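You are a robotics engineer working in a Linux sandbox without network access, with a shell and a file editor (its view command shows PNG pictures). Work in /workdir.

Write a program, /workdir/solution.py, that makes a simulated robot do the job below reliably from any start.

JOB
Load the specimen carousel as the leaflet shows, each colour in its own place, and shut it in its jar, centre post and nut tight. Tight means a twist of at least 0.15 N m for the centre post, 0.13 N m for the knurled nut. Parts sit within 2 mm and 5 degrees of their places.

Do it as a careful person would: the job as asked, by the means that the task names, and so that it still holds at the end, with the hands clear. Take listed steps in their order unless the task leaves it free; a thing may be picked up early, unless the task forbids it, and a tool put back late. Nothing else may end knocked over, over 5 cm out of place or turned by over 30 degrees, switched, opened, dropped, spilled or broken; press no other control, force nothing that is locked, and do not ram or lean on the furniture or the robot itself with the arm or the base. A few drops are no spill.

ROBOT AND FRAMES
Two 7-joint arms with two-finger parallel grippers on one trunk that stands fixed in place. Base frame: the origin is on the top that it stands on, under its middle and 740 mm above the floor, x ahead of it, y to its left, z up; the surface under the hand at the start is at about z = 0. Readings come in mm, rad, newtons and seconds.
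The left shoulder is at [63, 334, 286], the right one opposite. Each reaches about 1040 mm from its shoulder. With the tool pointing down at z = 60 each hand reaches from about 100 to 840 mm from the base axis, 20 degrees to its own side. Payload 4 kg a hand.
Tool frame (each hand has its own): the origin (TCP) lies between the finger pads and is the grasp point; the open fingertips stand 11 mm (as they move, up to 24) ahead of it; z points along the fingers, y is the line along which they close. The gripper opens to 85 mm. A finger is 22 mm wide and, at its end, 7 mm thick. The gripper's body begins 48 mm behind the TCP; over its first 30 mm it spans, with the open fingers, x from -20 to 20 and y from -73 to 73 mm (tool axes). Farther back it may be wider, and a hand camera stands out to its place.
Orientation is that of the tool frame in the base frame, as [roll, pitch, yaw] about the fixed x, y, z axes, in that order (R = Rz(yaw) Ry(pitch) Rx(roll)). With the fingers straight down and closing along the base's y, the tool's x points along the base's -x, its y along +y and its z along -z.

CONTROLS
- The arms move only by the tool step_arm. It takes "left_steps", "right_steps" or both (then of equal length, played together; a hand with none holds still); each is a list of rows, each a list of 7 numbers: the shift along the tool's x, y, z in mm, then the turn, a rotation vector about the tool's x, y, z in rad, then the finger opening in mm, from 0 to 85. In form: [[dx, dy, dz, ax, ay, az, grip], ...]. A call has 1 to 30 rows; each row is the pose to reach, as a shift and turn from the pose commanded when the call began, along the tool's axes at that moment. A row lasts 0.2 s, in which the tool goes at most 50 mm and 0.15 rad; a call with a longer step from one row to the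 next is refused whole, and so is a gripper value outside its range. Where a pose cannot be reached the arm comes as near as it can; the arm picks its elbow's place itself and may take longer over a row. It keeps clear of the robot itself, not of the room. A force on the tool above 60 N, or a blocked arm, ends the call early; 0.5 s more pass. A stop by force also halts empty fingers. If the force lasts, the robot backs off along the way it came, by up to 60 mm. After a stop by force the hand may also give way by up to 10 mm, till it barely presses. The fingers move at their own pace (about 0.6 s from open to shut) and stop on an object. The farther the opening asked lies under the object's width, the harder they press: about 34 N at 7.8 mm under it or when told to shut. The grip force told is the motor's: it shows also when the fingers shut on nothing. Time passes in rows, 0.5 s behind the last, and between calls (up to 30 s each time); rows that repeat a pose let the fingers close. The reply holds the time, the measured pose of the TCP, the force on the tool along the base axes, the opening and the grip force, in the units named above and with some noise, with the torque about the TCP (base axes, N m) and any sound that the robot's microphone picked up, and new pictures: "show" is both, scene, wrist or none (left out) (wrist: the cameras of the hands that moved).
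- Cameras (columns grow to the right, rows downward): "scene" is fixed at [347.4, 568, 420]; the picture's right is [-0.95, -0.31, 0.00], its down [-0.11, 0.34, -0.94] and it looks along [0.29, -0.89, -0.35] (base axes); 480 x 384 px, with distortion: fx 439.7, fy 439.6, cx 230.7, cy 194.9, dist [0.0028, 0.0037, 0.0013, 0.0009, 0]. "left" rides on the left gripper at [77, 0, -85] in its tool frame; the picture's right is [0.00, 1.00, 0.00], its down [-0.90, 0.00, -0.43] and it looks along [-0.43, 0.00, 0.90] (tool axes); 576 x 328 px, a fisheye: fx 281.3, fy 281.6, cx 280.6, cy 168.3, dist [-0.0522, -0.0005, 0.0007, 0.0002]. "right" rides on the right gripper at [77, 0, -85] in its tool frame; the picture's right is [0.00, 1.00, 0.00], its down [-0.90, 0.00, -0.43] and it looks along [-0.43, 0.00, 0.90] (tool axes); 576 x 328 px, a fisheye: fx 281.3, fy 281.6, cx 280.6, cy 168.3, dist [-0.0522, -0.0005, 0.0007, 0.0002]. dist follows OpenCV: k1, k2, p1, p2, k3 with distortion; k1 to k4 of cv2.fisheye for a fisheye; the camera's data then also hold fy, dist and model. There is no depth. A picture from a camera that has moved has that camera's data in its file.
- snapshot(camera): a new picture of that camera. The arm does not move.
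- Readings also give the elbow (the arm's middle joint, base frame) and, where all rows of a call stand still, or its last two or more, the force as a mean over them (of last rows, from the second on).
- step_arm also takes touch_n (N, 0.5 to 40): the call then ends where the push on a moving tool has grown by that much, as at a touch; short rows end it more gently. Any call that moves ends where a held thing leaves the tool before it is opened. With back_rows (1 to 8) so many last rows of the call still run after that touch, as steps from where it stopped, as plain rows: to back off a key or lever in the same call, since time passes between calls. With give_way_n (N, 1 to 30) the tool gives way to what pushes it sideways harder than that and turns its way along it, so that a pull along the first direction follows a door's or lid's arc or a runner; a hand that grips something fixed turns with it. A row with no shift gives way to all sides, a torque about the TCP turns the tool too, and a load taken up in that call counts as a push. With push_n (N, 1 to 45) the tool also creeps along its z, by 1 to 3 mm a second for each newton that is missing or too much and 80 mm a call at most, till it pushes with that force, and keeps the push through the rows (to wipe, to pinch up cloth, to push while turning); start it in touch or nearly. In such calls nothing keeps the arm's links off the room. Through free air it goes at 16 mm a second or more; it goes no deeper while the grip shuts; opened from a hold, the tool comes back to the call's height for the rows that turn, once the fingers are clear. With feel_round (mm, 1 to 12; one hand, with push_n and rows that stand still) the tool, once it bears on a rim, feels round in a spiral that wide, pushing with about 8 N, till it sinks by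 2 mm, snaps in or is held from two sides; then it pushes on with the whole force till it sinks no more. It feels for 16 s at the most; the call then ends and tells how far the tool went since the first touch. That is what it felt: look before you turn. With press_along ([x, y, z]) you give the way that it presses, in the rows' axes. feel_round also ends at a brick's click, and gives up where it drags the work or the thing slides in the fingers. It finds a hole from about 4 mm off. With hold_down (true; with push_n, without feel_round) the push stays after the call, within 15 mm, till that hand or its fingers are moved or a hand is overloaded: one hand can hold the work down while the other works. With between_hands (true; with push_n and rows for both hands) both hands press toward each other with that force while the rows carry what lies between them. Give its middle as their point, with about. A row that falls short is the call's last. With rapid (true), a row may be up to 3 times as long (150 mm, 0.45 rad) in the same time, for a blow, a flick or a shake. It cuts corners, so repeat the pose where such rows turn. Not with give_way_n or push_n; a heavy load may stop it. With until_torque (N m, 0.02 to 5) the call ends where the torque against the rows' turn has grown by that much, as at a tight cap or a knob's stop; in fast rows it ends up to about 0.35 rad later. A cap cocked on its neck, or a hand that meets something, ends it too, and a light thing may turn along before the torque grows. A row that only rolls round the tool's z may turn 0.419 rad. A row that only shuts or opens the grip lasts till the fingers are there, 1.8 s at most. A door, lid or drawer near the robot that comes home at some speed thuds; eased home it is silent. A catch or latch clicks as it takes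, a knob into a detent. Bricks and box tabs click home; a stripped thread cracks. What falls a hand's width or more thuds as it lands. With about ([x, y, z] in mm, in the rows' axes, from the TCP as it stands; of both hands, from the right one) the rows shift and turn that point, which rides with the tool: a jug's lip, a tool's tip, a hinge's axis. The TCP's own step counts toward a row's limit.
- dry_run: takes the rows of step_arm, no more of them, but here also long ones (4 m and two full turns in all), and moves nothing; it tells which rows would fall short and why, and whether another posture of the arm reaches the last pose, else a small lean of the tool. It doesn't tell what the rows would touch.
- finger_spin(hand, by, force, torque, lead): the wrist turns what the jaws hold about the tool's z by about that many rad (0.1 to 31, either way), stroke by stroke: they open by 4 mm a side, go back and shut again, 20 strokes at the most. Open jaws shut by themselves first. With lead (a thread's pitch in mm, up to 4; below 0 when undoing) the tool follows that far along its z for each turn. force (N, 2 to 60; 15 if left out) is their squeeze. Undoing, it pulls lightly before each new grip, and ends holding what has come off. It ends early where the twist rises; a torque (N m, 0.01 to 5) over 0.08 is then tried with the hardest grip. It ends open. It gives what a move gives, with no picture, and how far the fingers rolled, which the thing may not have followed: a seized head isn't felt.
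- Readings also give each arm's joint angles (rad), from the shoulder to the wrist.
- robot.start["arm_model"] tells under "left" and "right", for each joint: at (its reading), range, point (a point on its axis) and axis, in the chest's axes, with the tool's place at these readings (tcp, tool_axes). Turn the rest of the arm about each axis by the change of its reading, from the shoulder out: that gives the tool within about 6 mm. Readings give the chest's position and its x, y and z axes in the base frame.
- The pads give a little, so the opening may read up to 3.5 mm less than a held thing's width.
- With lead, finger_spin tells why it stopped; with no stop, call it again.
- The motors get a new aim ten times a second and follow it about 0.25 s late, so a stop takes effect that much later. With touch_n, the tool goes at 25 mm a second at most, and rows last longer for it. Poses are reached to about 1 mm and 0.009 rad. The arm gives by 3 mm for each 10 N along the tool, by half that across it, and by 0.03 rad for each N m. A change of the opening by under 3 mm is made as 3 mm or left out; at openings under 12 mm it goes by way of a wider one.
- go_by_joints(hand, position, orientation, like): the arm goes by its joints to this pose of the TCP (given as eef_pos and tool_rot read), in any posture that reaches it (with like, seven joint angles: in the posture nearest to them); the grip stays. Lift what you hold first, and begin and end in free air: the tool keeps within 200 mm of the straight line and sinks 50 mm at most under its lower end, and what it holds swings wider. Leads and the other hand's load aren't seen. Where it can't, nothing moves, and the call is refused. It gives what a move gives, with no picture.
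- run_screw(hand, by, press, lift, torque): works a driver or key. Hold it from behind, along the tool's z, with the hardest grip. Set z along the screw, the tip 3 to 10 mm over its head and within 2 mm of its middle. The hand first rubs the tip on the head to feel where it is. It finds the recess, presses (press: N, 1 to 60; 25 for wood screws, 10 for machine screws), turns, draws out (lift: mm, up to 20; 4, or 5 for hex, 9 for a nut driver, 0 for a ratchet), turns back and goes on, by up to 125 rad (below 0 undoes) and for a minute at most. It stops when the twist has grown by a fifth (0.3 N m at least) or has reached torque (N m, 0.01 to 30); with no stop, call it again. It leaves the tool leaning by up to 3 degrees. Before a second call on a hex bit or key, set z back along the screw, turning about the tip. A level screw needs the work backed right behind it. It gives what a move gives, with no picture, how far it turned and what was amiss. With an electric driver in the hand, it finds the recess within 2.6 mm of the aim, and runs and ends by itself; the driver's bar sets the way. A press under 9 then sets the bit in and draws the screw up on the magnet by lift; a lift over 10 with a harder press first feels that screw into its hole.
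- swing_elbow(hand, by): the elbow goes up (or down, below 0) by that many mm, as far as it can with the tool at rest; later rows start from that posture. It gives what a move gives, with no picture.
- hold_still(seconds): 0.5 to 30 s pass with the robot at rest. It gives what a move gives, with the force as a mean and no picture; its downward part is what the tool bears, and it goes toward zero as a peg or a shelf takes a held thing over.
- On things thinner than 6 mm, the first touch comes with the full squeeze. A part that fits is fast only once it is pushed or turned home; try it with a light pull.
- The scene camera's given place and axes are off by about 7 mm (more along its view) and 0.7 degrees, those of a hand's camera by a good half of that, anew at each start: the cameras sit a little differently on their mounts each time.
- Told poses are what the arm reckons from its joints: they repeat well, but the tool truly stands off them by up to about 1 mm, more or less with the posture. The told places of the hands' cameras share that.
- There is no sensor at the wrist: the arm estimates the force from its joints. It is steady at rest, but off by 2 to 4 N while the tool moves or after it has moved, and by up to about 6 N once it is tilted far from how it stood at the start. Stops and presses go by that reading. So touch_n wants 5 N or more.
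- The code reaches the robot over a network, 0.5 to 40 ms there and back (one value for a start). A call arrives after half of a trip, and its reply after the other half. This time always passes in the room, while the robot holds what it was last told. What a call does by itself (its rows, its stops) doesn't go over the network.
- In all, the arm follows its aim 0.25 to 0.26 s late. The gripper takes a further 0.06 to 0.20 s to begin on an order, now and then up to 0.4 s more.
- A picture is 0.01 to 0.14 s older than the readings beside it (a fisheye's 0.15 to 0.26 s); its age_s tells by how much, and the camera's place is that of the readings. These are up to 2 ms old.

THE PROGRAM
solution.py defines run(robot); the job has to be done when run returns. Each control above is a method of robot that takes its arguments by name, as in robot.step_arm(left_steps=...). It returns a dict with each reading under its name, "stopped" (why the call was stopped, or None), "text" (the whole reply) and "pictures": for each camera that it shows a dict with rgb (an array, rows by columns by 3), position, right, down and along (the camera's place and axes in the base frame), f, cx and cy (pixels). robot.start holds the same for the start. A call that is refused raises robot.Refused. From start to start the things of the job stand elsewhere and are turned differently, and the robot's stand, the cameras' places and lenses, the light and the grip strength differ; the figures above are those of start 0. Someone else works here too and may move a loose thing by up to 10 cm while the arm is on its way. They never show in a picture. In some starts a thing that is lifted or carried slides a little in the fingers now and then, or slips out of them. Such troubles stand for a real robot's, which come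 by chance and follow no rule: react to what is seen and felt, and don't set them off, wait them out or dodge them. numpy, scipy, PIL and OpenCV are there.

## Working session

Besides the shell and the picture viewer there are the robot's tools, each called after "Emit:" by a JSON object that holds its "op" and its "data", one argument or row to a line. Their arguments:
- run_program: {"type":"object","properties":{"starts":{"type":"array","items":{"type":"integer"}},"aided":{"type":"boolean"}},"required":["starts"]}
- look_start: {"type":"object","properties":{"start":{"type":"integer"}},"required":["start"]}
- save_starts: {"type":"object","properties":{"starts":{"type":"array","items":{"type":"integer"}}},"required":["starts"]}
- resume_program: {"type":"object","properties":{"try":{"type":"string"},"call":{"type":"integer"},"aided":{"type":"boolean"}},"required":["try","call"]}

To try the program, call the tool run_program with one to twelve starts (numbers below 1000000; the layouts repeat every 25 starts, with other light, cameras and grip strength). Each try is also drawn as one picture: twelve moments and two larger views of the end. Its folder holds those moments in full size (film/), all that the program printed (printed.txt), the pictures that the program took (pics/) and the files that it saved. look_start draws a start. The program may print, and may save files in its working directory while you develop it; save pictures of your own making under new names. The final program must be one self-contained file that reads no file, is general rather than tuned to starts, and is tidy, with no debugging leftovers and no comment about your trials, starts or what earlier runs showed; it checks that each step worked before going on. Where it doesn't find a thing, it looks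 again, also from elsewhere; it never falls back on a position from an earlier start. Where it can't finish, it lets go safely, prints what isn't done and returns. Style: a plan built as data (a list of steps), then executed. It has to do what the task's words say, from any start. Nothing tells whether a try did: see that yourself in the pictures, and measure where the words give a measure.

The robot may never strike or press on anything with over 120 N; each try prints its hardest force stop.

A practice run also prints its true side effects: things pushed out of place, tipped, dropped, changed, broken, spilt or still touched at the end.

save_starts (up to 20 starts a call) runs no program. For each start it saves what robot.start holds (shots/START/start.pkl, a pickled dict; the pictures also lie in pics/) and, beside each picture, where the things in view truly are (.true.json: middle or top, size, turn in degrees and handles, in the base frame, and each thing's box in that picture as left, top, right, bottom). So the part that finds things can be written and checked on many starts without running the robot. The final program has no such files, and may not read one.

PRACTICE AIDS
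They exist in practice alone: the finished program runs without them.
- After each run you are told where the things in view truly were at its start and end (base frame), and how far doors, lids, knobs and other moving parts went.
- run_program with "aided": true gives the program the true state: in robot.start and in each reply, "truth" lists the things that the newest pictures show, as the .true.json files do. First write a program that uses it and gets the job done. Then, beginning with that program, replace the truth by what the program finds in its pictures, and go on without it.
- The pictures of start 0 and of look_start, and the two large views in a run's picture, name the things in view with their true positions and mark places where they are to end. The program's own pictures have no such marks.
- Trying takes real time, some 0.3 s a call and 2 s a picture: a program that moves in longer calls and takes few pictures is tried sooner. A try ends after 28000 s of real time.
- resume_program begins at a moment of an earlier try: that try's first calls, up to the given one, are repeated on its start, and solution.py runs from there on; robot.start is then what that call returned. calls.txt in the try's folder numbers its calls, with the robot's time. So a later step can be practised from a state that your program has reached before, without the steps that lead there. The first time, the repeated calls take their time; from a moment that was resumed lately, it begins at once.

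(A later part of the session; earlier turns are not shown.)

```bash
cd /workdir; cat src/a_head.py src/b_see.py
```

```text
"""Load the specimen carousel as its leaflet shows and shut it in its jar.

The right hand does the work and looks with its own camera. Every part is a turned shape, so it is
found and measured by fitting its outline to the edges in the pictures. Lengths are in mm, and a
pose is a 4 x 4 matrix in the base frame.
"""
import re
from dataclasses import dataclass, field, replace
from functools import cached_property, lru_cache
from itertools import chain, product, repeat

import cv2
import numpy as np
from scipy.ndimage import gaussian_filter1d, maximum_filter
from scipy.optimize import least_squares
from scipy.spatial import ConvexHull
from scipy.spatial.transform import Rotation

# ---------------------------------------------------------------- the parts


@dataclass(frozen=True)
class Shape:
    """A turned part. Heights count from the face that it stands on."""
    drums: tuple            # its cylinders, the widest first: (radius, bottom, top)
    marks: tuple            # further circles on its top faces or, at height 0, its underside: (radius, height)
    face: tuple             # the top face that shows its colour: (inner radius, outer radius, height)
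    width: float = 0        # between the fingers
    tips: float = 0         # height of the fingertips when it is held
    slant: float = 0        # how far the fingers may be out of line with it when it is put in
    rests: tuple = (0,)     # the leans, in degrees from upright, at which it comes to rest on a flat top
    core: tuple = (0, 0)    # half the sides of a rectangle that takes the place of the axis

    @property
    def radius(self):
        return self.drums[0][0] + np.hypot(*self.core)

    @property
    def middle(self):
        return sum(self.drums[0][1:]) / 2

    @property
    def top(self):
        return max(drum[2] for drum in self.drums)

    @property
    def waist(self):
        """The height at which the cylinder that the fingers hold begins."""
        return next(bottom for radius, bottom, _ in self.drums if 2 * radius < self.width + 1)

    def radial(self, points):
        """How far points, given in the part's own frame, lie from its axis."""
        return np.linalg.norm(np.maximum(np.abs(points[..., :2]) - self.core, 0), axis=-1)


SHAPES = {
    "base": Shape(((95, 0, 15), (52, 15, 20), (4, 20, 55)), (), (55, 95, 15)),
    "rack": Shape(((2, 0, 12),), (), (0, 2, 12), core=(118, 43)),
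    "plate": Shape(((80, 0, 10), (11, 10, 24)), ((4.4, 24),), (50, 80, 10), 22, 12, 0.35),
    "post": Shape(((9.8, 0, 21.9), (2.8, 21.9, 49.4)), (), (4, 9.8, 21.9), 19.8, 5, 0.04, (0, 90)),
    "mount": Shape(((12.45, 0, 17.7),), ((4.6, 19),), (5.5, 12.45, 17.7), 25, 8.5, 0.04, (0, 90, 180)),
    "collar": Shape(((15, 0, 10),), ((10.4, 10), (13, 0)), (10.4, 15, 10), 30, 1.5, 0.04, (0, 90, 180)),
    "stub": Shape(((9.2, 0, 4.7), (8.05, 4.7, 8.8), (1.6, -8, 0)), (), (0, 8.05, 8.8), 18, 1.5, 0.15, (47, 97, 180)),
    "lid": Shape(((90, 0, 52), (14, 52, 66)), ((3.3, 66),), (4.5, 14, 66), 28, 54, 0.5),
    "nut": Shape(((16, 0, 14.3),), ((3, 0),), (0, 16, 14.3), 32, 3, 0.04, (0, 90, 180)),
}
SEAL = (87.5, 16)           # the red ring on the base: radius, height
KEY_CIRCLE = 42             # the key pin and its red-ringed hole lie this far from the axis
KEY_RING, KEY_PIN_TOP = 5.8, 31
PLATE_SEAT, PLATE_TOP, RACK_TOP = 20, 30, 12
HOLE_SHADE = 2.3            # the dark part of a pin hole begins this far under the plate's top
RACK_HOLES = (192, 48)      # the sides of the rectangle on which they lie

# ---------------------------------------------------------------- geometry

UP = np.array([0.0, 0.0, 1.0])


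def pose_of(position, axes=np.eye(3)):
    pose = np.eye(4)
    pose[:3, :3], pose[:3, 3] = axes, position
    return pose


def moved(pose, points):
    return np.asarray(points, float) @ pose[:3, :3].T + pose[:3, 3]


def turn(vector):
    return Rotation.from_rotvec(vector).as_matrix()


def unit(vector):
    return vector / np.maximum(np.linalg.norm(vector, axis=-1, keepdims=True), 1e-9)


def wrapped(angle):
    return (angle + np.pi) % (2 * np.pi) - np.pi


def yaw_of(pose):
    return np.arctan2(pose[1, 0], pose[0, 0])


def polar(radius, angle, height=0.0):
    return np.stack(np.broadcast_arrays(radius * np.cos(angle), radius * np.sin(angle), height), -1)


def distance(first, second):
    return np.linalg.norm(first[:3, 3] - second[:3, 3])


def shifted(pose, change, axes=np.eye(3)):
    """The pose after a shift along, and a turn about, the given axes."""
    return pose_of(pose[:3, 3] + axes @ change[:3], turn(axes @ change[3:]) @ pose[:3, :3])


def difference(pose, other):
    """The shift and the turn that lead from the other pose to this one."""
    return np.r_[(pose - other)[:3, 3], Rotation.from_matrix(pose[:3, :3] @ other[:3, :3].T).as_rotvec()]


def corner_angle(first, second, opposite):
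    """The angle between the first two sides of a triangle."""
    return np.arccos(np.clip((first ** 2 + second ** 2 - opposite ** 2) / (2 * first * second), -1, 1))


def best_first(ranked):
    return sorted(ranked, key=lambda entry: -entry[0])


def cheapest(options, further_cost, limit=np.inf):
    """The choice among the (cost, choice) options that costs least in all, if that is under the limit."""
    best = None
    for cost, choice in sorted(options, key=lambda option: option[0]):
        if cost >= limit:
            break
        cost += further_cost(choice)
        if cost < limit:
            limit, best = cost, choice
    return best


def is_upright(pose):
    return pose[2, 2] > 0.9


def slope_of(pose):
    """The sine of the angle between a part's axis and the vertical."""
    return np.hypot(*pose[:2, 2])


def lean_of(pose, heading):
    """How far a part's top leans away from the heading."""
    return np.arctan2(-pose[:3, 2] @ polar(1, heading), pose[2, 2])


def heading_of(pose):
    """The heading from which a part's top leans straight away."""
    return np.arctan2(-pose[1, 2], -pose[0, 2])


def clearance(shape, pose):
    """The height of a part's middle over the top that it rests on."""
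    if is_upright(pose):
        return shape.middle
    return max(radius * slope_of(pose) - (height - shape.middle) * pose[2, 2]
               for radius, *heights in shape.drums for height in heights)


def resting(shape, spot, lean=0.0, heading=0.0):
    """The pose of a part that rests on the spot, with its middle over it."""
    pose = pose_of(spot, turn(heading * UP) @ turn([0, -lean, 0]))
    return pose_of(spot + clearance(shape, pose) * UP - shape.middle * pose[:3, 2], pose[:3, :3])


def spot_under(shape, pose):
    return moved(pose, shape.middle * UP) - clearance(shape, pose) * UP


def circle(radius, height, spacing=1.2, most=120):
    """Points on a level circle about the z axis, and its direction at each."""
    angles = np.linspace(0, 2 * np.pi, int(np.clip(2 * np.pi * radius / spacing, 16, most)), endpoint=False)
    return polar(radius, angles, height), polar(1.0, angles + np.pi / 2)


def hidden(drums, points, eye):
    """Which points the drums hide from the eye, all in the drums' own frame."""
    ray = eye - points
    covered = np.zeros(len(points), bool)
    rise = np.where(np.abs(ray[:, 2]) < 1e-6, 1e-6, ray[:, 2])
    nearest = -(points[:, :2] * ray[:, :2]).sum(1) / np.maximum((ray[:, :2] ** 2).sum(1), 1e-9)
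    for radius, bottom, top in drums:
        ends = (np.array([[bottom + 0.2], [top - 0.2]]) - points[:, 2]) / rise
        first, last = np.maximum(ends.min(0), 0), np.minimum(ends.max(0), 1)
        closest = points[:, :2] + np.clip(nearest, first, last)[:, None] * ray[:, :2]
        covered |= (first < last) & (np.linalg.norm(closest, axis=1) < radius - 0.2)
    return covered


def outline(shape, eye):
    """The edges of a shape that show from the eye, in its own frame: points and directions."""
    bearing, off_axis = np.arctan2(eye[1], eye[0]), np.hypot(eye[0], eye[1])
    pieces = [circle(*mark) for mark in shape.marks if (eye[2] > mark[1]) == (mark[1] > 0)]
    for radius, bottom, top in shape.drums:
        spread = np.arccos(min(radius / max(off_axis, 1e-6), 1))
        for height, face_shows in ((top, eye[2] > top), (bottom, eye[2] < bottom)):
            points, directions = circle(radius, height)
            shows = face_shows | (np.abs(wrapped(np.arctan2(points[:, 1], points[:, 0]) - bearing)) < spread)
            pieces.append((points[shows], directions[shows]))
        count = int((top - bottom) * off_axis / np.linalg.norm(eye) / 1.2)
        for side in (-spread, spread) if spread and count else ():
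            heights = bottom + (top - bottom) * (np.arange(count) + 0.5) / count
            pieces.append((polar(radius, bearing + side, heights), np.tile(UP, (count, 1))))
    points, directions = (np.concatenate(column) for column in zip(*pieces))
    shows = ~hidden(shape.drums, points, eye)
    return points[shows], directions[shows]


def tip_lead(opening):
    """How far the fingertips stand ahead of the TCP; they swing on links 57 mm long."""
    return np.sqrt(57 ** 2 - (opening / 2 - 5) ** 2) - 32.4


def finger_blocks(opening):
    """The corners of the convex blocks that make up both fingers, in the tool frame."""
    gap, tip = opening / 2, tip_lead(opening)
    profiles = [(11, [(gap, tip), (gap + 8, tip), (gap + 15, tip - 16), (gap + 16, tip - 40), (gap, tip - 40)]),
                (14, [(gap, tip - 38), (gap + 16, tip - 34), (gap + 33, tip - 46), (gap + 33, tip - 60), (gap, tip - 60)]),
                (20, [(gap + 1, tip - 40), (gap + 14, tip - 40), (22, -78), (5, -78)]),
                (11, [(gap + 20, tip - 48), (gap + 33, tip - 46), (72, -68 - opening / 5), (50, -85)])]
    return [np.array([(x, side * y, z) for x in (-half, half) for y, z in profile])
            for half, profile in profiles for side in (-1, 1)]


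# ---------------------------------------------------------------- pictures


class Camera:
    """The hand's fisheye: its lens, its place on the tool and the colour it gives the bench."""

    def __init__(self, picture, tool):
        self.focal = np.array([picture["f"], picture["fy"]])
        self.middle = np.array([picture["cx"], picture["cy"]])
        self.bend = np.r_[picture["dist"][::-1], 1.0]
        axes = Rotation.from_matrix(np.column_stack([picture[name] for name in ("right", "down", "along")]))
        self.mount = np.linalg.inv(tool) @ pose_of(picture["position"], axes.as_matrix())
        self.grey = np.full(3, 140, np.float32)
        rows, columns = picture["rgb"].shape[:2]
        self.field = np.zeros((rows, columns), np.uint8)
        cv2.circle(self.field, tuple(int(v) for v in self.middle), int(0.485 * columns), 1, -1)
        self.field[:2] = self.field[-2:] = 0

    def pixels(self, points):
        off_axis = np.maximum(np.hypot(points[..., 0], points[..., 1]), 1e-9)
        angle = np.minimum(np.arctan2(off_axis, points[..., 2]), 1.6)
        scale = angle * np.polyval(self.bend, angle ** 2) / off_axis
        return points[..., :2] * scale[..., None] * self.focal + self.middle

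    def clear_of_fingers(self, opening):
        mask = self.field.copy()
        for block in finger_blocks(opening):
            edges = np.linspace(block[:, None], block[None], 4).reshape(-1, 3)
            hull = cv2.convexHull(self.pixels(moved(np.linalg.inv(self.mount), edges)).round().astype(np.int32))
            cv2.fillConvexPoly(mask, hull, 0)
        return mask


def sample(image, pixels, method=cv2.INTER_LINEAR):
    grid = pixels.astype(np.float32).reshape(-1, pixels.shape[-2], 2)
    return cv2.remap(image, grid, None, method).reshape(pixels.shape[:-1] + image.shape[2:])


class View:
    """One picture, with the pose of the tool when it was taken."""

    def __init__(self, camera, rgb, tool, opening):
        self.camera, self.rgb, self.tool, self.opening = camera, rgb, tool, opening

    @cached_property
    def image(self):
        """The colours, scaled so that the bench is (1, 1, 1)."""
        return self.rgb.astype(np.float32) / self.camera.grey

    @cached_property
    def slopes(self):
        smooth = cv2.GaussianBlur(self.image, (0, 0), 0.8)
        return [cv2.Sobel(smooth, -1, *order, scale=1 / 8) for order in ((1, 0), (0, 1))]

    @cached_property
    def clear(self):
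        return self.camera.clear_of_fingers(self.opening)

    @property
    def eye(self):
        return self.tool @ self.camera.mount

    def project(self, points):
        return self.camera.pixels(moved(np.linalg.inv(self.eye), points))

    def sees(self, pixels):
        return sample(self.clear, pixels, cv2.INTER_NEAREST) > 0

    def across(self, points, directions):
        """Where an edge lies in the picture, and the direction across it there."""
        pixels = self.project(points)
        along = unit(self.project(points + 0.1 * directions) - pixels)
        return pixels, np.column_stack([along[:, 1], -along[:, 0]])

    def level(self, xs, ys, height):
        """The picture as a map of a level plane, indexed [x, y], and where the map is valid."""
        pixels = self.project(np.stack(np.broadcast_arrays(xs[:, None], ys[None], height), -1))
        return sample(self.image, pixels), self.sees(pixels)

    def colours(self, points):
        pixels = self.project(points)
        return sample(self.image, pixels)[self.sees(pixels)]


def redness(colours):
    return (colours[..., 0] - colours[..., 1]) / (colours[..., 0] + colours[..., 1] + 0.5)


@dataclass
class Trace:
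    """What a picture shows along an expected edge."""
    view: View
    points: np.ndarray      # the model points whose edge was found
    pixels: np.ndarray
    normals: np.ndarray
    sought: int             # how many model points were in sight

    def misfit(self, pose):
        return ((self.view.project(moved(pose, self.points)) - self.pixels) * self.normals).sum(1)


def trace(view, pose, points, directions, reach, sort="edge"):
    """Look across an expected line, up to reach pixels, for an edge or for the middle of a red stripe."""
    pixels, normals = view.across(moved(pose, points), directions @ pose[:3, :3].T)
    offsets = np.arange(-reach - 2, reach + 2.01, 0.25)
    lines = pixels[:, None] + offsets[:, None] * normals[:, None]
    if not len(lines):
        return Trace(view, points, pixels, normals, 0)
    colours = sample(view.image, lines)
    if sort == "stripe":
        strength, least = gaussian_filter1d(redness(colours), 3, axis=1), 0.06
    else:
        strength, least = 4 * np.linalg.norm(gaussian_filter1d(colours, 2, axis=1, order=1), axis=2), 0.035
    offsets, strength = offsets[7:-7], strength[:, 7:-7]
    before, at, after = strength[:, :-2], strength[:, 1:-1], strength[:, 2:]
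    peaks = np.where((at >= before) & (at >= after), at, 0)
    best = np.arange(len(lines)), (peaks * np.exp(-0.7 * (offsets[1:-1] / reach) ** 2)).argmax(1)
    shift = (before[best] - after[best]) / (2 * (before[best] + after[best] - 2 * at[best]) - 1e-9)
    found = pixels + (offsets[1:-1][best[1]] + 0.25 * np.clip(shift, -1, 1))[:, None] * normals
    in_sight = view.sees(lines).all(1)
    good = in_sight & (peaks[best] > least)
    return Trace(view, points[good], found[good], normals[good], int(in_sight.sum()))


def settle(tracer, pose, leeway, reaches, axes=np.eye(3)):
    """Fit a pose to what tracer(pose, reach) finds; leeway tells how far each of its six values may stray.

    Returns the pose and the share of the lines in sight that the pictures bear out."""
    basis = np.diag(leeway)[:, np.array(leeway) > 0]
    values = np.zeros(basis.shape[1])

    def misfits(trial):
        at = shifted(pose, basis @ trial, axes)
        return np.concatenate([t.misfit(at) for t in traces])

    for reach in reaches:
        traces = tracer(shifted(pose, basis @ values, axes), reach)
        for _ in range(3):
            errors = misfits(values)
            slopes = np.column_stack([(misfits(values + step) - errors) / 1e-3 for step in 1e-3 * np.eye(len(values))])
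            weights = 1 / (1 + (errors / (0.3 * reach)) ** 2)
            values = values - np.linalg.solve(slopes.T @ (weights[:, None] * slopes) + np.eye(len(values)),
                                              slopes.T @ (weights * errors) + values)
    borne_out = (np.abs(misfits(values)) < 0.9).sum() / max(sum(t.sought for t in traces), 25)
    return shifted(pose, basis @ values, axes), borne_out


def outline_from(view, shape, pose):
    return outline(shape, moved(np.linalg.inv(pose), view.eye[:3, 3]))


def best_shift(views, shape, pose, shifts):
    """The pose under the one of the shifts that lays the shape's outline best on the pictures' edges, and its score."""
    total, count = np.zeros(len(shifts)), np.zeros(len(shifts))
    for view in views:
        points, directions = outline_from(view, shape, pose)
        points = moved(pose, points)
        normals = view.across(points, directions @ pose[:3, :3].T)[1]
        pixels = view.project(points + shifts[:, None])
        strength = np.linalg.norm(sum(sample(slope, pixels) * normals[:, [k]] for k, slope in enumerate(view.slopes)), axis=2)
        in_sight = view.sees(pixels)
        total += (in_sight * strength / (strength + 0.1)).sum(1)
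        count += in_sight.sum(1)
    scores = total / (count + 20)
    return pose_of(pose[:3, 3] + shifts[scores.argmax()], pose[:3, :3]), scores.max()


def grid(span, step, first=np.eye(3)[0], second=np.eye(3)[1]):
    values = np.arange(-span, span + step / 2, step)
    return (values[:, None, None] * first + values[None, :, None] * second).reshape(-1, 3)


def shape_tracer(views, shape):
    return lambda pose, reach: [trace(view, pose, *outline_from(view, shape, pose), reach) for view in views]


def fit_resting(views, shape, pose, span, swing=0.06):
    """Measure where a part rests: flat on a known level, propped up on one side, or fallen over and pointing some way."""
    tracer, pose = shape_tracer(views, shape), best_shift(views, shape, pose, grid(span, 0.5))[0]
    if slope_of(pose) < 0.01:
        return settle(tracer, pose, (3, 3, 0, 0, 0, 0), (1.5, 1.25))
    if is_upright(pose):
        return settle(tracer, pose, (3, 3, 2, 0.02, 0.02, 0), (4, 2, 1.25))
    return settle(tracer, pose, (3, 3, 0, 0, 0.02, swing), (2, 1.5, 1.25), turn(heading_of(pose) * UP))


# ---------------------------------------------------------------- the base and the plate


def seal_traces(views, pose, reach, occluders=()):
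    traces = []
    for view in views:
        points, directions = circle(*SEAL)
        shows = in_the_open(view, moved(pose, points), occluders)
        traces.append(trace(view, pose, points[shows], directions[shows], reach, "stripe"))
    return traces


def in_the_open(view, points, occluders):
    """Which points are not hidden by one of the (shape, pose) pairs."""
    shows = np.ones(len(points), bool)
    for shape, pose in occluders:
        inverse = np.linalg.inv(pose)
        drums = [(radius + 1.5, bottom, top + 1) for radius, bottom, top in shape.drums]
        shows &= ~hidden(drums, moved(inverse, points), moved(inverse, view.eye[:3, 3]))
    return shows


def plate_traces(views, pose, reach, occluders=(), lift=0):
    """The rim of the plate, which lies lift above the pose, and the red ring round its key hole, on the x axis."""
    radius, _, top = SHAPES["plate"].drums[0]
    ring, ring_directions = circle(KEY_RING, lift + top)
    lines = [(*circle(radius, lift + top), "edge"), (ring + (KEY_CIRCLE, 0, 0), ring_directions, "stripe")]
    traces = []
    for view in views:
        for points, directions, sort in lines:
            shows = in_the_open(view, moved(pose, points), occluders)
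            traces.append(trace(view, pose, points[shows], directions[shows], reach, sort))
    return traces


def key_bearing(views, centre, mark):
    """The bearing about centre at which the red mark, given as points about its own middle, shows best."""
    bearings = np.radians(np.arange(0, 360, 0.5))
    total, count = np.zeros(len(bearings)), np.zeros(len(bearings))
    for view in views:
        pixels = view.project(centre + polar(KEY_CIRCLE, bearings)[:, None] + mark)
        in_sight = view.sees(pixels)
        total += (redness(sample(view.image, pixels)) * in_sight).sum(1)
        count += in_sight.sum(1)
    red = total / (count + 0.1 * len(mark))
    excess = np.maximum(red - (red.max() + np.median(red)) / 2, 0)
    excess *= np.abs(wrapped(bearings - bearings[red.argmax()])) < 0.2
    return np.angle(excess @ np.exp(1j * bearings)), red.max() - np.median(red)


def key_pin_bearing(views, centre):
    mark = np.concatenate([circle(2.2, height)[0] for height in np.linspace(PLATE_SEAT + 1, KEY_PIN_TOP, 5)])
    return key_bearing(views, centre, mark)


def key_hole_bearing(views, centre):
    return key_bearing(views, centre, circle(KEY_RING, SHAPES["plate"].drums[0][2])[0])


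def hole_near(view, spot):
    """Where the plate's dark pin hole near the spot lies, or None if it doesn't show."""
    xs, ys = (np.arange(-4, 4.1, 0.25) + c for c in spot[:2])
    image, valid = view.level(xs, ys, spot[2] - HOLE_SHADE)
    grey = image.mean(2)
    dark = np.maximum((np.median(grey) + grey.min()) / 2 - grey, 0)
    if not valid.all() or grey.min() > 0.6 * np.median(grey) or dark[1:-1, 1:-1].sum() < 0.98 * dark.sum():
        return None
    return np.array([dark.sum(1) @ xs / dark.sum(), dark.sum(0) @ ys / dark.sum(), spot[2]])


def ring_kernel(radius, blur=1.0):
    offsets = np.arange(-int(radius + 3 * blur), int(radius + 3 * blur) + 1)
    spots = offsets[:, None] + 1j * offsets[None]
    weights = np.exp(-0.5 * ((np.abs(spots) - radius) / blur) ** 2)
    return (weights / weights.sum()).astype(np.float32), np.angle(spots)


def convolved(image, kernel):
    return cv2.filter2D(image.astype(np.float32), -1, kernel.astype(np.float32), borderType=cv2.BORDER_CONSTANT)


def find_seal(views, centre, span):
    """The middle of the base, by its red ring, and how well that shows."""
    xs, ys = (np.arange(c - span - 100, c + span + 100) for c in centre[:2])
    kernel = ring_kernel(SEAL[0])[0]
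    best, place = 0, None
    for view in views:
        image, valid = view.level(xs, ys, SEAL[1])
        red = redness(image)
        stripe = np.clip(cv2.GaussianBlur(red, (0, 0), 1.5) - cv2.GaussianBlur(red, (0, 0), 6), 0, 0.04) * valid
        score = convolved(stripe / 0.04, kernel)
        i, j = np.unravel_index(score.argmax(), score.shape)
        if score[i, j] > best:
            best, place = score[i, j], np.array([xs[i], ys[j], 0])
    return place, best


def bench_colour(views, base):
    around = np.concatenate([circle(radius, 0)[0] for radius in range(115, 160, 5)]) + base
    raw = []
    for view in views:
        pixels = view.project(around)
        raw.append(sample(view.rgb, pixels)[view.sees(pixels)])
    return np.median(np.concatenate(raw), axis=0).astype(np.float32)


def calibrate(views, base):
    """Correct the camera's place on the tool from pictures of the base's red ring.

    Returns the middle of the base and the share of the ring that the pictures bear out."""
    camera = views[0].camera
    given, leeway = camera.mount, np.array([4, 4, 4, 0.007, 0.007, 0.007])

    def adopt(values):
        camera.mount = given @ shifted(np.eye(4), values[:6] * leeway)
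        return pose_of(base + np.r_[values[6:], 0])

    def misfits(values):
        pose = adopt(values)
        return np.concatenate([t.misfit(pose) for t in traces] + [values[:6]])

    values = np.zeros(8)
    for reach in (14, 8, 4, 2, 2):
        traces = seal_traces(views, adopt(values), reach)
        values = least_squares(misfits, values, loss="soft_l1", f_scale=0.4).x
    borne_out = min((np.abs(t.misfit(adopt(values))) < 1).sum() / max(t.sought, 1) for t in traces if t.sought > 30)
    return adopt(values)[:3, 3], borne_out
```

```bash
cd /workdir; cat src/c_find.py src/d_arm.py
```

```text
# ---------------------------------------------------------------- telling the parts apart

# hue in degrees with its leeway, then the ranges of saturation and of brightness (the bench has 1)
PAINTS = {
    "yellow": (54, 12, (0.45, 1), (0.6, 9)), "orange": (25, 11, (0.45, 1), (0.6, 9)),
    "red": (3, 11, (0.45, 1), (0.5, 9)), "pink": (345, 14, (0.15, 0.45), (0.8, 9)),
    "purple": (283, 20, (0.3, 1), (0.4, 9)), "blue": (228, 18, (0.3, 1), (0.4, 9)),
    "teal": (178, 18, (0.3, 1), (0.5, 9)), "green": (125, 22, (0.25, 1), (0.4, 9)),
    "brass": (46, 11, (0.3, 1), (0.5, 9)), "copper": (27, 13, (0.22, 1), (0.5, 9)),
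    "white": (0, 999, (0, 0.13), (0.95, 9)), "black": (0, 999, (0, 0.15), (0, 0.7)),
    "bench": (0, 999, (0, 0.07), (0.6, 1.4)), "grey": (0, 999, (0, 0.1), (0, 9)),
}


def tint(colours):
    """Hue, saturation and brightness of a patch; highlights have little say in it."""
    chroma = colours @ np.exp(2j * np.pi / 3 * np.arange(3))
    brightness = colours.max(1)
    return (np.degrees(np.angle(chroma.sum())) % 360,
            np.percentile(np.abs(chroma) / (brightness + 0.1), 70), np.median(brightness))


def within(value, low, high, fade):
    return np.exp(-(max(low - value, value - high, 0) / fade) ** 2)


def paint_match(colours, paint):
    if len(colours) < 8:
        return 0
    hue, saturation, brightness = tint(colours)
    wanted, leeway, saturations, brightnesses = PAINTS[paint]
    off = abs((hue - wanted + 180) % 360 - 180)
    return (within(off, 0, leeway / 2, leeway) * within(saturation, *saturations, 0.06)
            * within(brightness, *brightnesses, 0.15))


def colours_at(views, shape, pose, points):
    """The colours at those of the points, given in the part's frame, that the part doesn't hide."""
    found = [np.zeros((0, 3))]
    for view in views:
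        shows = ~hidden(shape.drums, points, moved(np.linalg.inv(pose), view.eye[:3, 3]))
        if shows.any():
            found.append(view.colours(moved(pose, points[shows])))
    return np.concatenate(found)


def coat_match(views, shape, paint, pose):
    """How well the part's face and the wall below it, or else its underside, show its paint."""
    inner, outer, height = shape.face
    depth = height - next(bottom for _, bottom, top in shape.drums if top == height)
    rings = [(radius, height) for radius in np.linspace(inner + 1, outer - 1, 3)]
    rings += [(outer, height - share * depth) for share in (0.2, 0.4, 0.6)]
    if pose[2, 2] < -0.9:
        rings, paint = [(outer - 1, 0)], "white" if shape is SHAPES["stub"] else paint
    return paint_match(colours_at(views, shape, pose, np.concatenate([circle(*ring, 3)[0] for ring in rings])), paint)


def ground_match(views, shape, spot):
    """How much the surface round a part looks like one that it may rest on."""
    margin = max(6, shape.middle, shape.radius / 4)
    around = colours_at(views, shape, pose_of(spot), circle(shape.radius + margin, 0, 2)[0])
    if len(around) < 8:
        return 0
    brightness = around.mean(1, keepdims=True) + 0.01
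    usual = np.median(around / brightness, axis=0) * np.median(brightness)
    return paint_match(np.tile(usual, (8, 1)), "bench" if spot[2] < 5 else "grey")


def circle_map(view, xs, ys, radius, height, blur):
    """For each spot of a level plane, how much of a circle about it runs along edges, and how much is in sight."""
    image, valid = view.level(xs, ys, height)
    image = cv2.GaussianBlur(image, (0, 0), 0.8)
    slope = cv2.Sobel(image, -1, 0, 1, scale=1 / 8) + 1j * cv2.Sobel(image, -1, 1, 0, scale=1 / 8)
    lie = (slope ** 2).sum(2) / ((np.abs(slope) ** 2).sum(2) + 0.015 ** 2) * valid
    weights, angles = ring_kernel(radius, blur)
    return (convolved(lie.real, weights * np.cos(2 * angles)) + convolved(lie.imag, weights * np.sin(2 * angles)),
            convolved(valid, weights))


def candidates(views, rings, centre, span, blur=1.0):
    """Spots within span of centre, and on its level, over which the (radius, height) rings show, each with a score."""
    reach = int(span + rings[0][0] + 4)
    xs, ys = (np.arange(-reach, reach + 1) + c for c in centre[:2])
    maps = [circle_map(view, xs, ys, radius, centre[2] + height, blur) for view in views for radius, height in rings]
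    score = sum(m[0] for m in maps) / (sum(m[1] for m in maps) + 0.2 * len(rings))
    in_sight = np.max([m[1] for m in maps], axis=0) > 0.7
    peaks = np.argwhere((score == maximum_filter(score, 9)) & (score > 0.2 / blur) & in_sight)
    found = [(score[i, j], np.array([xs[i], ys[j], centre[2]])) for i, j in peaks]
    return [(score, spot) for score, spot in found if np.abs(spot - centre).max() <= span]


def standing_candidates(views, shape, centre, span, blur=1.0):
    return candidates(views, [shape.face[1:], *(mark for mark in shape.marks if mark[1])], centre, span, blur)


def fallen_candidates(views, shape, centre, span):
    return candidates(views, [(0.85 * shape.radius, 0.8 * min(shape.radius, shape.top))], centre, span, 2.0)


def standing_sightings(views, shape, paint, spots):
    """The poses at these spots that suit a standing part of this shape and paint, each with its merit."""
    found = []
    for spot in spots:
        if (len(found) < 12 and coat_match(views, shape, paint, pose_of(spot)) > 0.3
                and ground_match(views, shape, spot) > 0.3):
            pose, share = fit_resting(views, shape, pose_of(spot), 2)
            found.append((share * coat_match(views, shape, paint, pose) * ground_match(views, shape, pose[:3, 3]), pose))
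    return found


def fallen_sightings(views, shape, paint, spot):
    """The poses in which a part may have fallen over near the spot, each with its merit.

    A pose that accounts for more edges than the upright one has the greater merit."""
    def edges(pose):
        return sum(len(outline_from(view, shape, pose)[0]) for view in views)

    found, ground = [], ground_match(views, shape, spot)
    for rest in (rest for rest in shape.rests if rest and ground > 0.3):
        headings = np.radians(np.arange(0, 360, 15)) if rest < 180 else [0]
        guesses = [best_shift(views, shape, resting(shape, spot, np.radians(rest), heading), grid(4, 1))
                   for heading in headings]
        for _, guess in best_first((score * coat_match(views, shape, paint, pose), pose) for pose, score in guesses)[:2]:
            pose, share = fit_resting(views, shape, guess, 0.5, 0.3)
            weight = np.sqrt(edges(pose) / edges(pose_of(spot)))
            found.append((share * weight * coat_match(views, shape, paint, pose) * ground, pose))
    return found


# ---------------------------------------------------------------- the arm
#
# The fingers always close along a level line, so five numbers, a "stance", tell how the tool stands:
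# x, y, z, the heading of its camera side, and the tilt of the fingers toward that heading.

UPPER_ARM, FOREARM, WRIST_TO_TCP = 421, 314, 310
NEAREST, REACH = 265, 718           # from the shoulder to the wrist, with some bend of the elbow to spare
LEAST_BEND = 0.12                   # a wrist that is straighter than this may flip over
SAG = 100                           # the elbow may sink so far below its highest place
GIVE, SIDE_GIVE = 0.35, 0.5         # mm that the arm gives for each newton, upward and to the side
OPEN, SHUT = 85, 0


class Trouble(Exception):
    """A step didn't go as planned and has to be begun again."""


class DeadEnd(Exception):
    """The job can't be finished."""


def tool_pose(stance):
    return pose_of(stance[:3], turn(stance[3] * UP) @ turn([0, -stance[4], 0]) @ np.diag([1, -1, -1]))


def stance_with(point, spot, heading, tilt):
    """The stance at which a point of the tool frame lies at the spot."""
    return np.r_[spot - moved(tool_pose([0, 0, 0, heading, tilt]), point), heading, tilt]


def displaced(stance, shift):
    return stance + np.r_[shift, 0, 0]


def raised(stance, height):
    return displaced(stance, height * UP)


def backed_off(stance, length):
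    return displaced(stance, -length * tool_pose(stance)[:3, 2])


def between(start, goal, stride, swing=0.14):
    """Stances from start, which is left out, to goal."""
    change = goal - start
    count = int(max(np.linalg.norm(change[:3]) / stride, np.linalg.norm(change[3:]) / swing) + 0.999) or 1
    return [start + change * (k + 1) / count for k in range(count)]


def along(start, corners, stride, swing=0.14):
    return [stance for pair in zip([start, *corners], corners) for stance in between(*pair, stride, swing)]


def eased(start, goal):
    """Poses from start, which is left out, to goal, no farther apart than two rows may be."""
    change = difference(goal, start)
    count = int(max(np.linalg.norm(change[:3]) / 48, np.linalg.norm(change[3:]) / 0.145)) + 1
    return [shifted(start, change * (k + 1) / count) for k in range(count)]


def slack_taken_up(stance):
    """Corners that end at stance with every joint turning the same way each time, so that its play repeats."""
    return [displaced(stance, (0, 2.5, 9)), raised(stance, 4), stance]


def elbow_room(elbow):
    """How well the upper arm clears the leaflet's top, close by on its right; the elbow counts from the shoulder."""
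    return elbow[2] + max(1.25 * elbow[1], -160) + 15


def number_after(words, text):
    found = re.search(words + r" *(-?\d+\.?\d*)", text)
    return float(found[1]) if found else 0.0


class Arm:
    """One arm: what it last reported, and the pose that it was last told to take."""

    def __init__(self, robot, side):
        self.robot, self.side, self.grip = robot, side, OPEN
        self.chest = pose_of(robot.start["chest position"], np.transpose(robot.start["chest axes"]))
        self.model = {name: np.array(values, float) for name, values in robot.start["arm_model"][side].items()}
        self.shoulder = moved(self.chest, self.model["point"][1])
        self.note(robot.start)

    def note(self, reply, aim=None):
        def reading(name):
            return np.array(reply[f"{self.side}_{name}"], float)

        self.reply, self.stopped = reply, reply["stopped"]
        self.pose = pose_of(reading("eef_pos"), Rotation.from_euler("xyz", reading("tool_rot")).as_matrix())
        self.width, self.joints = float(reading("width")), reading("joint angles")
        self.aim = self.pose if aim is None else aim

    def true_up(self):
        """In free air the tool stands where it was told to, so let the one inform the other."""
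        error = difference(self.pose, self.aim)
        share = 1 if np.linalg.norm(error[:3]) > 2.5 or np.linalg.norm(error[3:]) > 0.02 else 0.25
        self.aim = shifted(self.aim, share * error)

    def stance_of(self, pose):
        about = self.bearing(pose[:3, 3]) + self.joints[6]
        heading = about + wrapped(np.arctan2(pose[0, 1], -pose[1, 1]) - about)
        return np.r_[pose[:3, 3], heading, np.arctan2(pose[2, 0], -pose[2, 2])]

    @property
    def stance(self):
        return self.stance_of(self.aim)

    def bearing(self, position):
        """The heading at which the wrist's last joint is in the middle of its range."""
        return np.arctan2(position[1] - self.shoulder[1], position[0] - self.shoulder[0])

    def wrist(self, stance):
        return backed_off(stance, WRIST_TO_TCP)[:3] - self.shoulder

    def bend(self, stance):
        """The least angle between the forearm and the tool, wherever the elbow stands."""
        wrist = self.wrist(stance)
        return np.arccos(tool_pose(stance)[:3, 2] @ unit(wrist)) - corner_angle(np.linalg.norm(wrist), FOREARM, UPPER_ARM)

    def highest_elbow(self, stance):
        wrist = self.wrist(stance)
        rise = np.arcsin(unit(wrist)[2]) + corner_angle(np.linalg.norm(wrist), UPPER_ARM, FOREARM)
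        return UPPER_ARM * polar(np.cos(rise), np.arctan2(wrist[1], wrist[0]), np.sin(rise))

    def reaches(self, stance):
        """Whether the arm can take the stance with its wrist in range and its elbow clear."""
        return (abs(stance[3] - self.bearing(stance[:3])) < 2.6 - 0.8 * abs(stance[4])
                and NEAREST < np.linalg.norm(self.wrist(stance)) <= REACH
                and self.bend(stance) >= LEAST_BEND and elbow_room(self.highest_elbow(stance)) >= 20)

    def within_reach(self, stance):
        """The stance, with less tilt if the wrist would be too straight, and shifted if it would be out of range."""
        while self.bend(stance) < LEAST_BEND - 0.03 and abs(stance[4]) > 0.02:
            stance = np.r_[stance[:4], stance[4] - 0.02 * np.sign(stance[4])]
        wrist = self.wrist(stance)
        out, limits = np.hypot(*wrist[:2]), np.sqrt(np.maximum(np.square([NEAREST, REACH]) - wrist[2] ** 2, 0))
        outward = unit(np.r_[wrist[:2], 0])
        stance = displaced(stance, (np.clip(out, *limits) - out) * outward)
        while elbow_room(self.highest_elbow(stance)) < 15:
            stance = displaced(stance, -3 * outward)
        return stance

    def links(self, joints):
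        """The tool's pose at these joint angles, a point on each joint's axis, and the axes."""
        frame, points, axes = self.chest, [], []
        for point, axis, angle in zip(self.model["point"], self.model["axis"], joints - self.model["at"]):
            points.append(moved(frame, point))
            axes.append(frame[:3, :3] @ axis)
            frame = frame @ pose_of(point, turn(angle * axis)) @ pose_of(-point)
        return frame @ pose_of(self.model["tcp"], self.model["tool_axes"].T), np.array(points), np.array(axes)

    def rows_with_elbow_up(self, stances):
        """How many of the stances the arm goes through, by the least turns of its joints, before its elbow is too low."""
        joints = self.joints
        for count, stance in enumerate(stances):
            for _ in range(3):
                pose, points, axes = self.links(joints)
                jacobian = np.vstack([np.cross(axes, pose[:3, 3] - points).T, axes.T])
                joints = joints + np.linalg.pinv(jacobian) @ difference(tool_pose(stance), pose)
            elbow = points[3] - self.shoulder
            if self.highest_elbow(stance)[2] - elbow[2] > (SAG if elbow_room(elbow) > 50 else 12):
                return count
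        return len(stances)

    def play(self, stances, grip=None, **options):
        """Go through the stances, a row each; tell whether the arm came to the end."""
        self.grip = self.grip if grip is None else grip
        corners = [self.aim, *map(tool_pose, stances)]
        way = [pose for pair in zip(corners, corners[1:]) for pose in eased(*pair)]
        for first in range(0, len(way), 30):
            poses = way[first:first + 30]
            steps = [np.linalg.inv(self.aim) @ pose for pose in poses]
            rows = [[*step[:3, 3].tolist(), *Rotation.from_matrix(step[:3, :3]).as_rotvec().tolist(), float(self.grip)]
                    for step in steps]
            last = first + 30 >= len(way)
            asked = {name: value for name, value in options.items() if last or name != "show"}
            start = self.aim
            self.note(self.robot.step_arm(**{f"{self.side}_steps": rows}, **asked), poses[-1])
            if self.stopped:
                self.aim = self.left_at([start, *poses]) if "row's line" in self.stopped else self.pose
                return False
        return True

    def left_at(self, poses):
        """The pose on the rows' line that lies nearest to the tool."""
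        line = np.concatenate([np.linspace(*pair, 20) for pair in zip(poses, poses[1:])])
        nearest = line[(np.linalg.norm(line[:, :3, 3] - self.pose[:3, 3], axis=1)
                        + 30 * np.linalg.norm(line[:, :3, :3] - self.pose[:3, :3], axis=(1, 2))).argmin()]
        return pose_of(nearest[:3, 3], Rotation.from_matrix(nearest[:3, :3]).as_matrix())

    def sweep(self, stances, grip, **options):
        """Play the stances, with a halt to raise the elbow wherever it would sink too far."""
        while (count := self.rows_with_elbow_up(stances) or 1) < len(stances):
            if not self.play(stances[:count], grip):
                return False
            sag = self.shoulder[2] + self.highest_elbow(self.stance)[2] - self.reply[f"{self.side}_elbow"][2]
            self.note(self.robot.swing_elbow(hand=self.side, by=float(sag + 20)), self.aim)
            stances = stances[count:]
        return self.play(stances, grip, **options)

    def move(self, *corners, stride=40, **options):
        return self.play(along(self.stance, corners, stride), **options)

    def jaws(self, grip):
        self.grip = grip
        self.note(self.robot.step_arm(**{f"{self.side}_steps": [[0, 0, 0, 0, 0, 0, float(grip)]]}), self.aim)

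    def press(self, force, feeling):
        """Press straight down, feeling round for the way in if that is asked, and then let the push off."""
        start, still = self.aim, [[0, 0, 0, 0, 0, 0, float(self.grip)]] * 8
        options = {"push_n": force, "press_along": (-UP @ start[:3, :3]).tolist()} | ({"feel_round": 4} if feeling else {})
        self.note(self.robot.step_arm(**{f"{self.side}_steps": still}, **options))
        if not self.stopped:
            sideways = SIDE_GIVE * np.array(self.reply[f"{self.side}_contact_force"][:2])
            given = np.r_[sideways if feeling else (self.pose - start)[:2, 3], GIVE * force]
            self.aim = pose_of(self.pose[:3, 3] - given, start[:3, :3])
            self.move(displaced(self.stance, given))

    def spin(self, by, force, torque, pitch):
        """Turn what is between the fingers along its thread; tell how far the fingers rolled."""
        self.note(self.robot.finger_spin(hand=self.side, by=by, force=force, torque=torque, lead=pitch * np.sign(by)))
        self.grip = self.width
        return abs(number_after("fingers rolled:", self.reply["text"]))

    def go_by_joints(self, stance, posture):
        pose = tool_pose(stance)
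        self.note(self.robot.go_by_joints(hand=self.side, position=pose[:3, 3].tolist(), like=list(posture),
                                          orientation=Rotation.from_matrix(pose[:3, :3]).as_euler("xyz").tolist()))


@lru_cache(maxsize=None)
def hand_points(opening):
    """Points on the fingers, the gripper's body, its camera and the wrist, in the tool frame."""
    points = []
    for block in finger_blocks(opening):
        profile = block[:len(block) // 2]
        for corner, following in zip(profile, np.roll(profile, 1, axis=0)):
            edge = np.linspace(corner, following, int(np.linalg.norm(following - corner) / 5) + 2)[1:]
            points += [edge * (share, 1, 1) for share in np.linspace(-1, 1, 5)]
    body = ((8, -48), (18, -48), (32, -70), (45, -85), (45, -130), (50, -220), (50, -WRIST_TO_TCP))
    points += [circle(radius, height, 6)[0] for radius, height in body]
    points.append(grid(25, 6.25) + (77, 0, -68))
    return np.concatenate(points)


@lru_cache(maxsize=None)
def part_points(shape):
    """Points on a part's surface, in its own frame."""
    return np.concatenate([circle(radius, height, 4, 60)[0] for radius, bottom, top in shape.drums
                           for height in np.linspace(bottom, top, 2 + int((top - bottom) / 15))])
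```

```bash
cd /workdir; cat src/e_bench.py src/f_grasp.py
```

```text
# ---------------------------------------------------------------- what stands on the bench

LEAFLET_SIDE = polar(1, np.radians(-130))       # the leaflet stands on this side of the parts and leans away
LEAFLET_GAP = 45                                # so much of the top is free between them


@dataclass(eq=False)
class Part:
    name: str
    kind: str
    paint: str
    seat: np.ndarray = None         # where it belongs, in the frame of the carousel's base
    seated: bool = False
    pose: np.ndarray = None         # None while it isn't known
    last_seen: np.ndarray = None
    leads: list = field(default_factory=list)       # the spots at which searches for it have ended since it was last held
    misses: list = field(default_factory=list)      # the stances at which the fingers failed to get it

    @property
    def shape(self):
        return SHAPES[self.kind]

    @property
    def racked(self):
        return self.kind == "stub" and self.pose is not None and is_upright(self.pose) and self.pose[2, 3] == RACK_TOP

    def lose(self):
        if self.pose is not None:
            self.last_seen = self.pose[:3, 3]
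        self.pose = None


def gap_to(shape, pose, points):
    """The least distance from the points to a part; below 0 if one lies inside it."""
    local = moved(np.linalg.inv(pose), points)
    radial, height = shape.radial(local), local[:, 2]
    gaps = []
    for radius, bottom, top in shape.drums:
        beside, beyond = radial - radius, np.maximum(bottom - height, height - top)
        gaps.append(np.where((beside > 0) & (beyond > 0), np.hypot(beside, beyond), np.maximum(beside, beyond)).min())
    return min(gaps)


class Bench:
    """What is known of the things on the bench. The base's x axis points at its key pin."""

    def __init__(self, parts):
        self.parts = parts
        self.base, self.rack = Part("base", "base", "black"), Part("rack", "rack", "black")
        self.ground = None      # the hull round the places at which things stood: the top is flat within it

    def things(self, *without):
        return [(part.shape, part.pose) for part in (self.base, self.rack, *self.parts)
                if part.pose is not None and part not in without]

    def of_kind(self, kind):
        return [part for part in self.parts if part.kind == kind]

    def loose_by(self, part):
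        """The loose parts that stand near this one, the nearest first."""
        def gap(other):
            return distance(other.pose, part.pose) - other.shape.radius

        loose = [other for other in self.parts if other is not part and other.kind != "stub" and not other.seated]
        return sorted((other for other in loose if gap(other) < 130), key=gap)

    def place_of(self, part):
        return self.base.pose @ part.seat

    def put_base(self, pose):
        self.base.pose = pose
        for part in self.parts:
            if part.seated:
                part.pose = self.place_of(part)

    def note_ground(self):
        prints = [moved(pose, circle(shape.drums[0][0], 0, 20)[0])[:, :2] for shape, pose in self.things() if is_upright(pose)]
        known = [self.ground.points[self.ground.vertices]] if self.ground else []
        self.ground = ConvexHull(np.concatenate(prints + known))

    def outside(self, points):
        return (points[:, :2] @ self.ground.equations[:, :2].T + self.ground.equations[:, 2]).max(1)

    def trespass(self, points):
        """How far the points stray into the room that is left to the leaflet."""
        if self.ground is None:
            return 0
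        points, sides = np.reshape(points, (-1, 3)), self.ground.equations
        sides = sides[sides[:, :2] @ LEAFLET_SIDE[:2] > 0.9]
        beyond = points[:, :2] @ sides[:, :2].T + sides[:, 2]
        return (beyond - LEAFLET_GAP - 0.4 * points[:, 2:]).max(initial=0)

    def gaps(self, points, *without):
        """The distances from the points to those things that are near them."""
        low, high = points.min(0) - 30, points.max(0) + 30
        return np.array([30] + [gap_to(shape, pose, points) for shape, pose in self.things(*without)
                                if np.all(pose[:3, 3] + max(shape.radius, shape.top) > low)
                                and np.all(pose[:3, 3] - shape.radius < high)])

    def level_at(self, points, margin, *without):
        """For each point, the height of the highest face within margin of its plumb line."""
        levels = np.zeros(len(points))
        for shape, pose in self.things(*without):
            radial = shape.radial(moved(np.linalg.inv(pose), points))
            for radius, _, top in shape.drums if is_upright(pose) else ():
                levels = np.maximum(levels, (radial < radius + margin) * (pose[2, 3] + top + radius * slope_of(pose)))
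        return levels

    def may_rest(self, part, spots, standing):
        """Those of the spots that lie on a free face, and not on the leaflet. A stub stands only in a hole."""
        levels = self.level_at(np.reshape(spots, (-1, 3)), 4, part)
        lowest = RACK_TOP if standing and part.kind == "stub" else 0
        return [spot for spot, level in zip(spots, levels) if abs(max(level, lowest) - spot[2]) < 0.1 and not self.trespass(spot)]

    def likely_spots(self, part, views, centres, span, standing):
        """Where a part of this kind may be, within span of one of the centres and on its level; the likeliest first."""
        finder = standing_candidates if standing else fallen_candidates
        ranked = [entry for centre in centres for entry in finder(views, part.shape, centre, span)]
        return self.may_rest(part, [spot for _, spot in best_first(ranked)], standing)[:200]

    def spot(self, parts, views, centre, span):
        """Look in the pictures for these parts, all of one kind and upright on the level of centre."""
        for part in parts:
            part.lose()
        spots = self.likely_spots(parts[0], views, [centre], span, True)
        found = [(merit, paint, pose) for paint in {part.paint for part in parts}
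                 for merit, pose in standing_sightings(views, parts[0].shape, paint, spots)]
        for merit, paint, pose in best_first(found):
            part = next((part for part in parts if part.paint == paint and part.pose is None), None)
            if part and merit > (0.5 if part.kind == "stub" else 0.65) and self.may_rest(part, [pose[:3, 3]], True):
                part.pose = pose
                log("spot", part.name, "%.2f" % merit, pose[:3, 3].round())  # dev

    def spot_all(self, views, centre):
        """Find every part. Those that the leaflet's pictures can pass for come last, when the ground is known."""
        self.ground = self.rack.pose = None
        for part in self.parts:
            part.lose()
        for kinds in (("plate", "lid"), ("collar", "post", "mount", "nut")):
            for kind in kinds:
                self.spot(self.of_kind(kind), views, np.r_[centre[:2], 0], 450)
            self.note_ground()
        stubs = self.of_kind("stub")
        self.spot(stubs, views, np.r_[centre[:2], RACK_TOP], 450)
        places = [stub.pose[:3, 3] for stub in stubs if stub.racked]
        if places:
            middle = np.median(places, axis=0)
            self.spot(stubs, views, middle, 135)
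            for stub in stubs:
                stub.last_seen = middle

    def put_rack(self):
        """Tell from the stubs in it where the rack stands."""
        places = np.float32([part.pose[:2, 3] for part in self.parts if part.racked]).reshape(-1, 2)
        middle, sides, degrees = cv2.minAreaRect(places)
        log("rack", middle, sides, degrees)  # dev
        if np.abs(np.sort(sides)[::-1] - RACK_HOLES).max() > 10:
            raise Trouble("the stubs that were found don't stand as the rack's holes do")
        self.rack.pose = pose_of([*middle, 0], turn(np.radians(degrees + 90 * (sides[1] > sides[0])) * UP))

    def follow_rack(self, views):
        """Find the stubs that are left in the rack anew, and move the rack with them."""
        stubs = [part for part in self.parts if part.racked]
        self.spot(stubs, views, self.rack.pose[:3, 3] + RACK_TOP * UP, 220)
        pairs = np.array([(stub.last_seen, stub.pose[:3, 3]) for stub in stubs if stub.racked])
        if len(pairs):
            before, after = pairs.mean(0)
            angle = np.angle(np.vdot(*((pairs - pairs.mean(0)) @ (1, 1j, 0)).T))
            self.rack.pose = pose_of(after, turn(angle * UP)) @ pose_of(-before) @ self.rack.pose

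    def sightings(self, part, views, centre, span):
        """The poses, standing or fallen, in which the part seems to show within span of centre; the best first."""
        def spots(standing, *likeliest):
            return [*likeliest, *self.likely_spots(part, views, centres, span, standing)]

        levels = {pose[2, 3] + top for shape, pose in self.things() for radius, _, top in shape.drums if radius > 50}
        centres = [np.r_[centre[:2], level] for level in levels | {0, RACK_TOP}]
        found = standing_sightings(views, part.shape, part.paint, spots(True, self.place_of(part)[:3, 3]))
        if not any(part.shape.rests):
            return best_first(found + self.propped_sightings(part, views, centre, span))
        for spot in spots(False, *self.may_rest(part, centres, False))[:16]:
            found += fallen_sightings(views, part.shape, part.paint, spot)
        return best_first(found)

    def propped(self, part, spot):
        """The pose of a wide part over the spot, with its edge on whatever stands there."""
        radius, spot = part.shape.radius, spot * (1, 1, 0)
        rim = circle(radius - 2, 0)[0]
        levels = self.level_at(spot + rim, 0, part)
        uphill = unit(levels @ rim)
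        lean = np.arctan((levels / (radius + rim @ uphill)).max())
        return pose_of(spot + radius * np.sin(lean) * UP, turn(lean * np.cross(uphill, UP)))

    def propped_sightings(self, part, views, centre, span):
        """The poses in which a wide part may have come down with its edge on something, each with its merit."""
        ranked = [entry for height in (8, 16)
                  for entry in standing_candidates(views, part.shape, np.r_[centre[:2], height], span, 2.0)]
        guesses = [self.propped(part, spot) for _, spot in best_first(ranked)[:40] if not self.trespass(spot)]
        guesses = [pose for pose in guesses if is_upright(pose) and slope_of(pose) > 0.01
                   and coat_match(views, part.shape, part.paint, pose) > 0.3]
        fits = [fit_resting(views, part.shape, pose, 8) for pose in guesses[:6]]
        return [(share * coat_match(views, part.shape, part.paint, pose), pose) for pose, share in fits]

    def bare_spots(self, part, margin):
        """Spots on the bare top that have room for the part and this margin round it."""
        radius = part.shape.radius
        spots = np.concatenate([grid(450, 30) + self.base.pose[:3, 3], [part.pose[:3, 3]]]) * (1, 1, 0)
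        return list(spots[(self.outside(spots) < 10 - radius) & (self.level_at(spots, radius + margin, part) == 0)])


# ---------------------------------------------------------------- ways to hold a part
#
# A "hold" is a part's pose in the tool frame. A part that has fallen over, or that lies too far off to be
# taken from straight above, is taken with the fingers tilted, put down at another tilt and taken again.

TILTS = np.radians(np.arange(-30, 61, 3))
SWINGS = np.radians(np.arange(-120, 121, 10))       # headings, counted from the arm's bearing
PAD = 11                                            # half the width of a finger
REGRIP = 20                                         # the cost of putting a part down and taking it again


def is_ready(shape, hold):
    """Whether a part that is held so can be put into its seat: the fingers are in line and end above its underside."""
    corners = moved(np.linalg.inv(hold), [(side, 0, tip_lead(shape.width)) for side in (-PAD, PAD)])
    return -hold[2, 2] > np.cos(shape.slant) and corners[:, 2].min() > -0.8


def releases(shape, hold):
    """The ways to put a held part down: the cost of what is left to do, its lean, the tilt, the height of its middle."""
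    middle, sines, cosines = moved(hold, shape.middle * UP), np.sin(TILTS), np.cos(TILTS)
    leans = np.arccos(np.clip(sines * hold[0, 2] - cosines * hold[2, 2], -1, 1))
    over_fingers = sines * middle[0] + PAD * np.abs(sines) + cosines * (tip_lead(shape.width) - middle[2]) + 1
    for index, rest in enumerate(np.radians(shape.rests)):
        height = clearance(shape, pose_of(UP, turn([0, rest, 0])))
        misses, falls = np.abs(leans - rest), np.maximum(over_fingers - height, 0)
        costs = np.where((misses < 0.17) & (falls < 5), REGRIP * (index + 1) + 10 * misses + falls + np.abs(TILTS), np.inf)
        best = costs.argmin()
        yield costs[best], rest, TILTS[best], height + falls[best]


def work_left(shape, hold):
    return 0 if is_ready(shape, hold) else min(releases(shape, hold))[0]


def headings_for(pose, bearing):
    """The headings at which the fingers close on a part's diameter."""
    if slope_of(pose) < 0.01:
        return bearing + SWINGS
    return bearing + wrapped(heading_of(pose) + np.array([0, np.pi]) - bearing)


def standing_grasps(shape, pose, bearing):
    """Groups of stances that hold a standing part alike, each with a cost and the part's width between the fingers."""
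    for tilt in TILTS:
        crossing = 17 * tilt        # tilted pads hold the part near their lower corner
        tips = shape.tips if abs(tilt) < shape.slant else shape.waist + 1.5
        spot = moved(pose, (tips + (PAD - abs(crossing)) * abs(np.sin(tilt)) + PAD * slope_of(pose)) * UP)
        point = (-crossing, 0, tip_lead(shape.width))
        stances = [stance_with(point, spot, heading, tilt) for heading in headings_for(pose, bearing)]
        yield stances, 8 * abs(tilt) + 2 * (tilt != 0), shape.width


def fallen_grasps(shape, pose, bearing):
    """The same for a fallen part. Where its diameter can't be got at, it may be taken askew from straight above."""
    middle, room = moved(pose, shape.middle * UP), clearance(shape, pose) - 1.5
    groups = headings_for(pose, bearing).reshape(1 if slope_of(pose) < 0.01 else 2, -1)
    for headings, tilt, aside in product(groups, TILTS[::2], range(-8, 9, 2)):
        askew = abs(lean_of(pose, headings[0]) - tilt)
        deepest = shape.middle - 0.8 - (PAD + abs(aside)) * askew if askew < shape.slant else 6
        depth = min((room - PAD * abs(np.sin(tilt)) - aside * np.sin(tilt)) / np.cos(tilt), deepest)
        if depth > 0:
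            point = (aside, 0, tip_lead(shape.width) - depth)
            cost = 2 * abs(tilt) + 0.1 * abs(aside) + 4 / (1 + depth)
            yield [stance_with(point, middle, heading, tilt) for heading in headings], cost, shape.width
    for heading, aside in product(bearing + np.radians(np.arange(-120, 121, 5)), range(-8, 9, 4)):
        across = polar(1, heading + np.pi / 2)
        extents = (moved(pose, part_points(shape)) - middle) @ across
        spot, width = middle + (extents.max() + extents.min()) / 2 * across, np.ptp(extents)
        yield [stance_with((aside, 0, tip_lead(width) - min(room, 6)), spot, heading, 0)], 8 + 0.04 * aside ** 2, width
```

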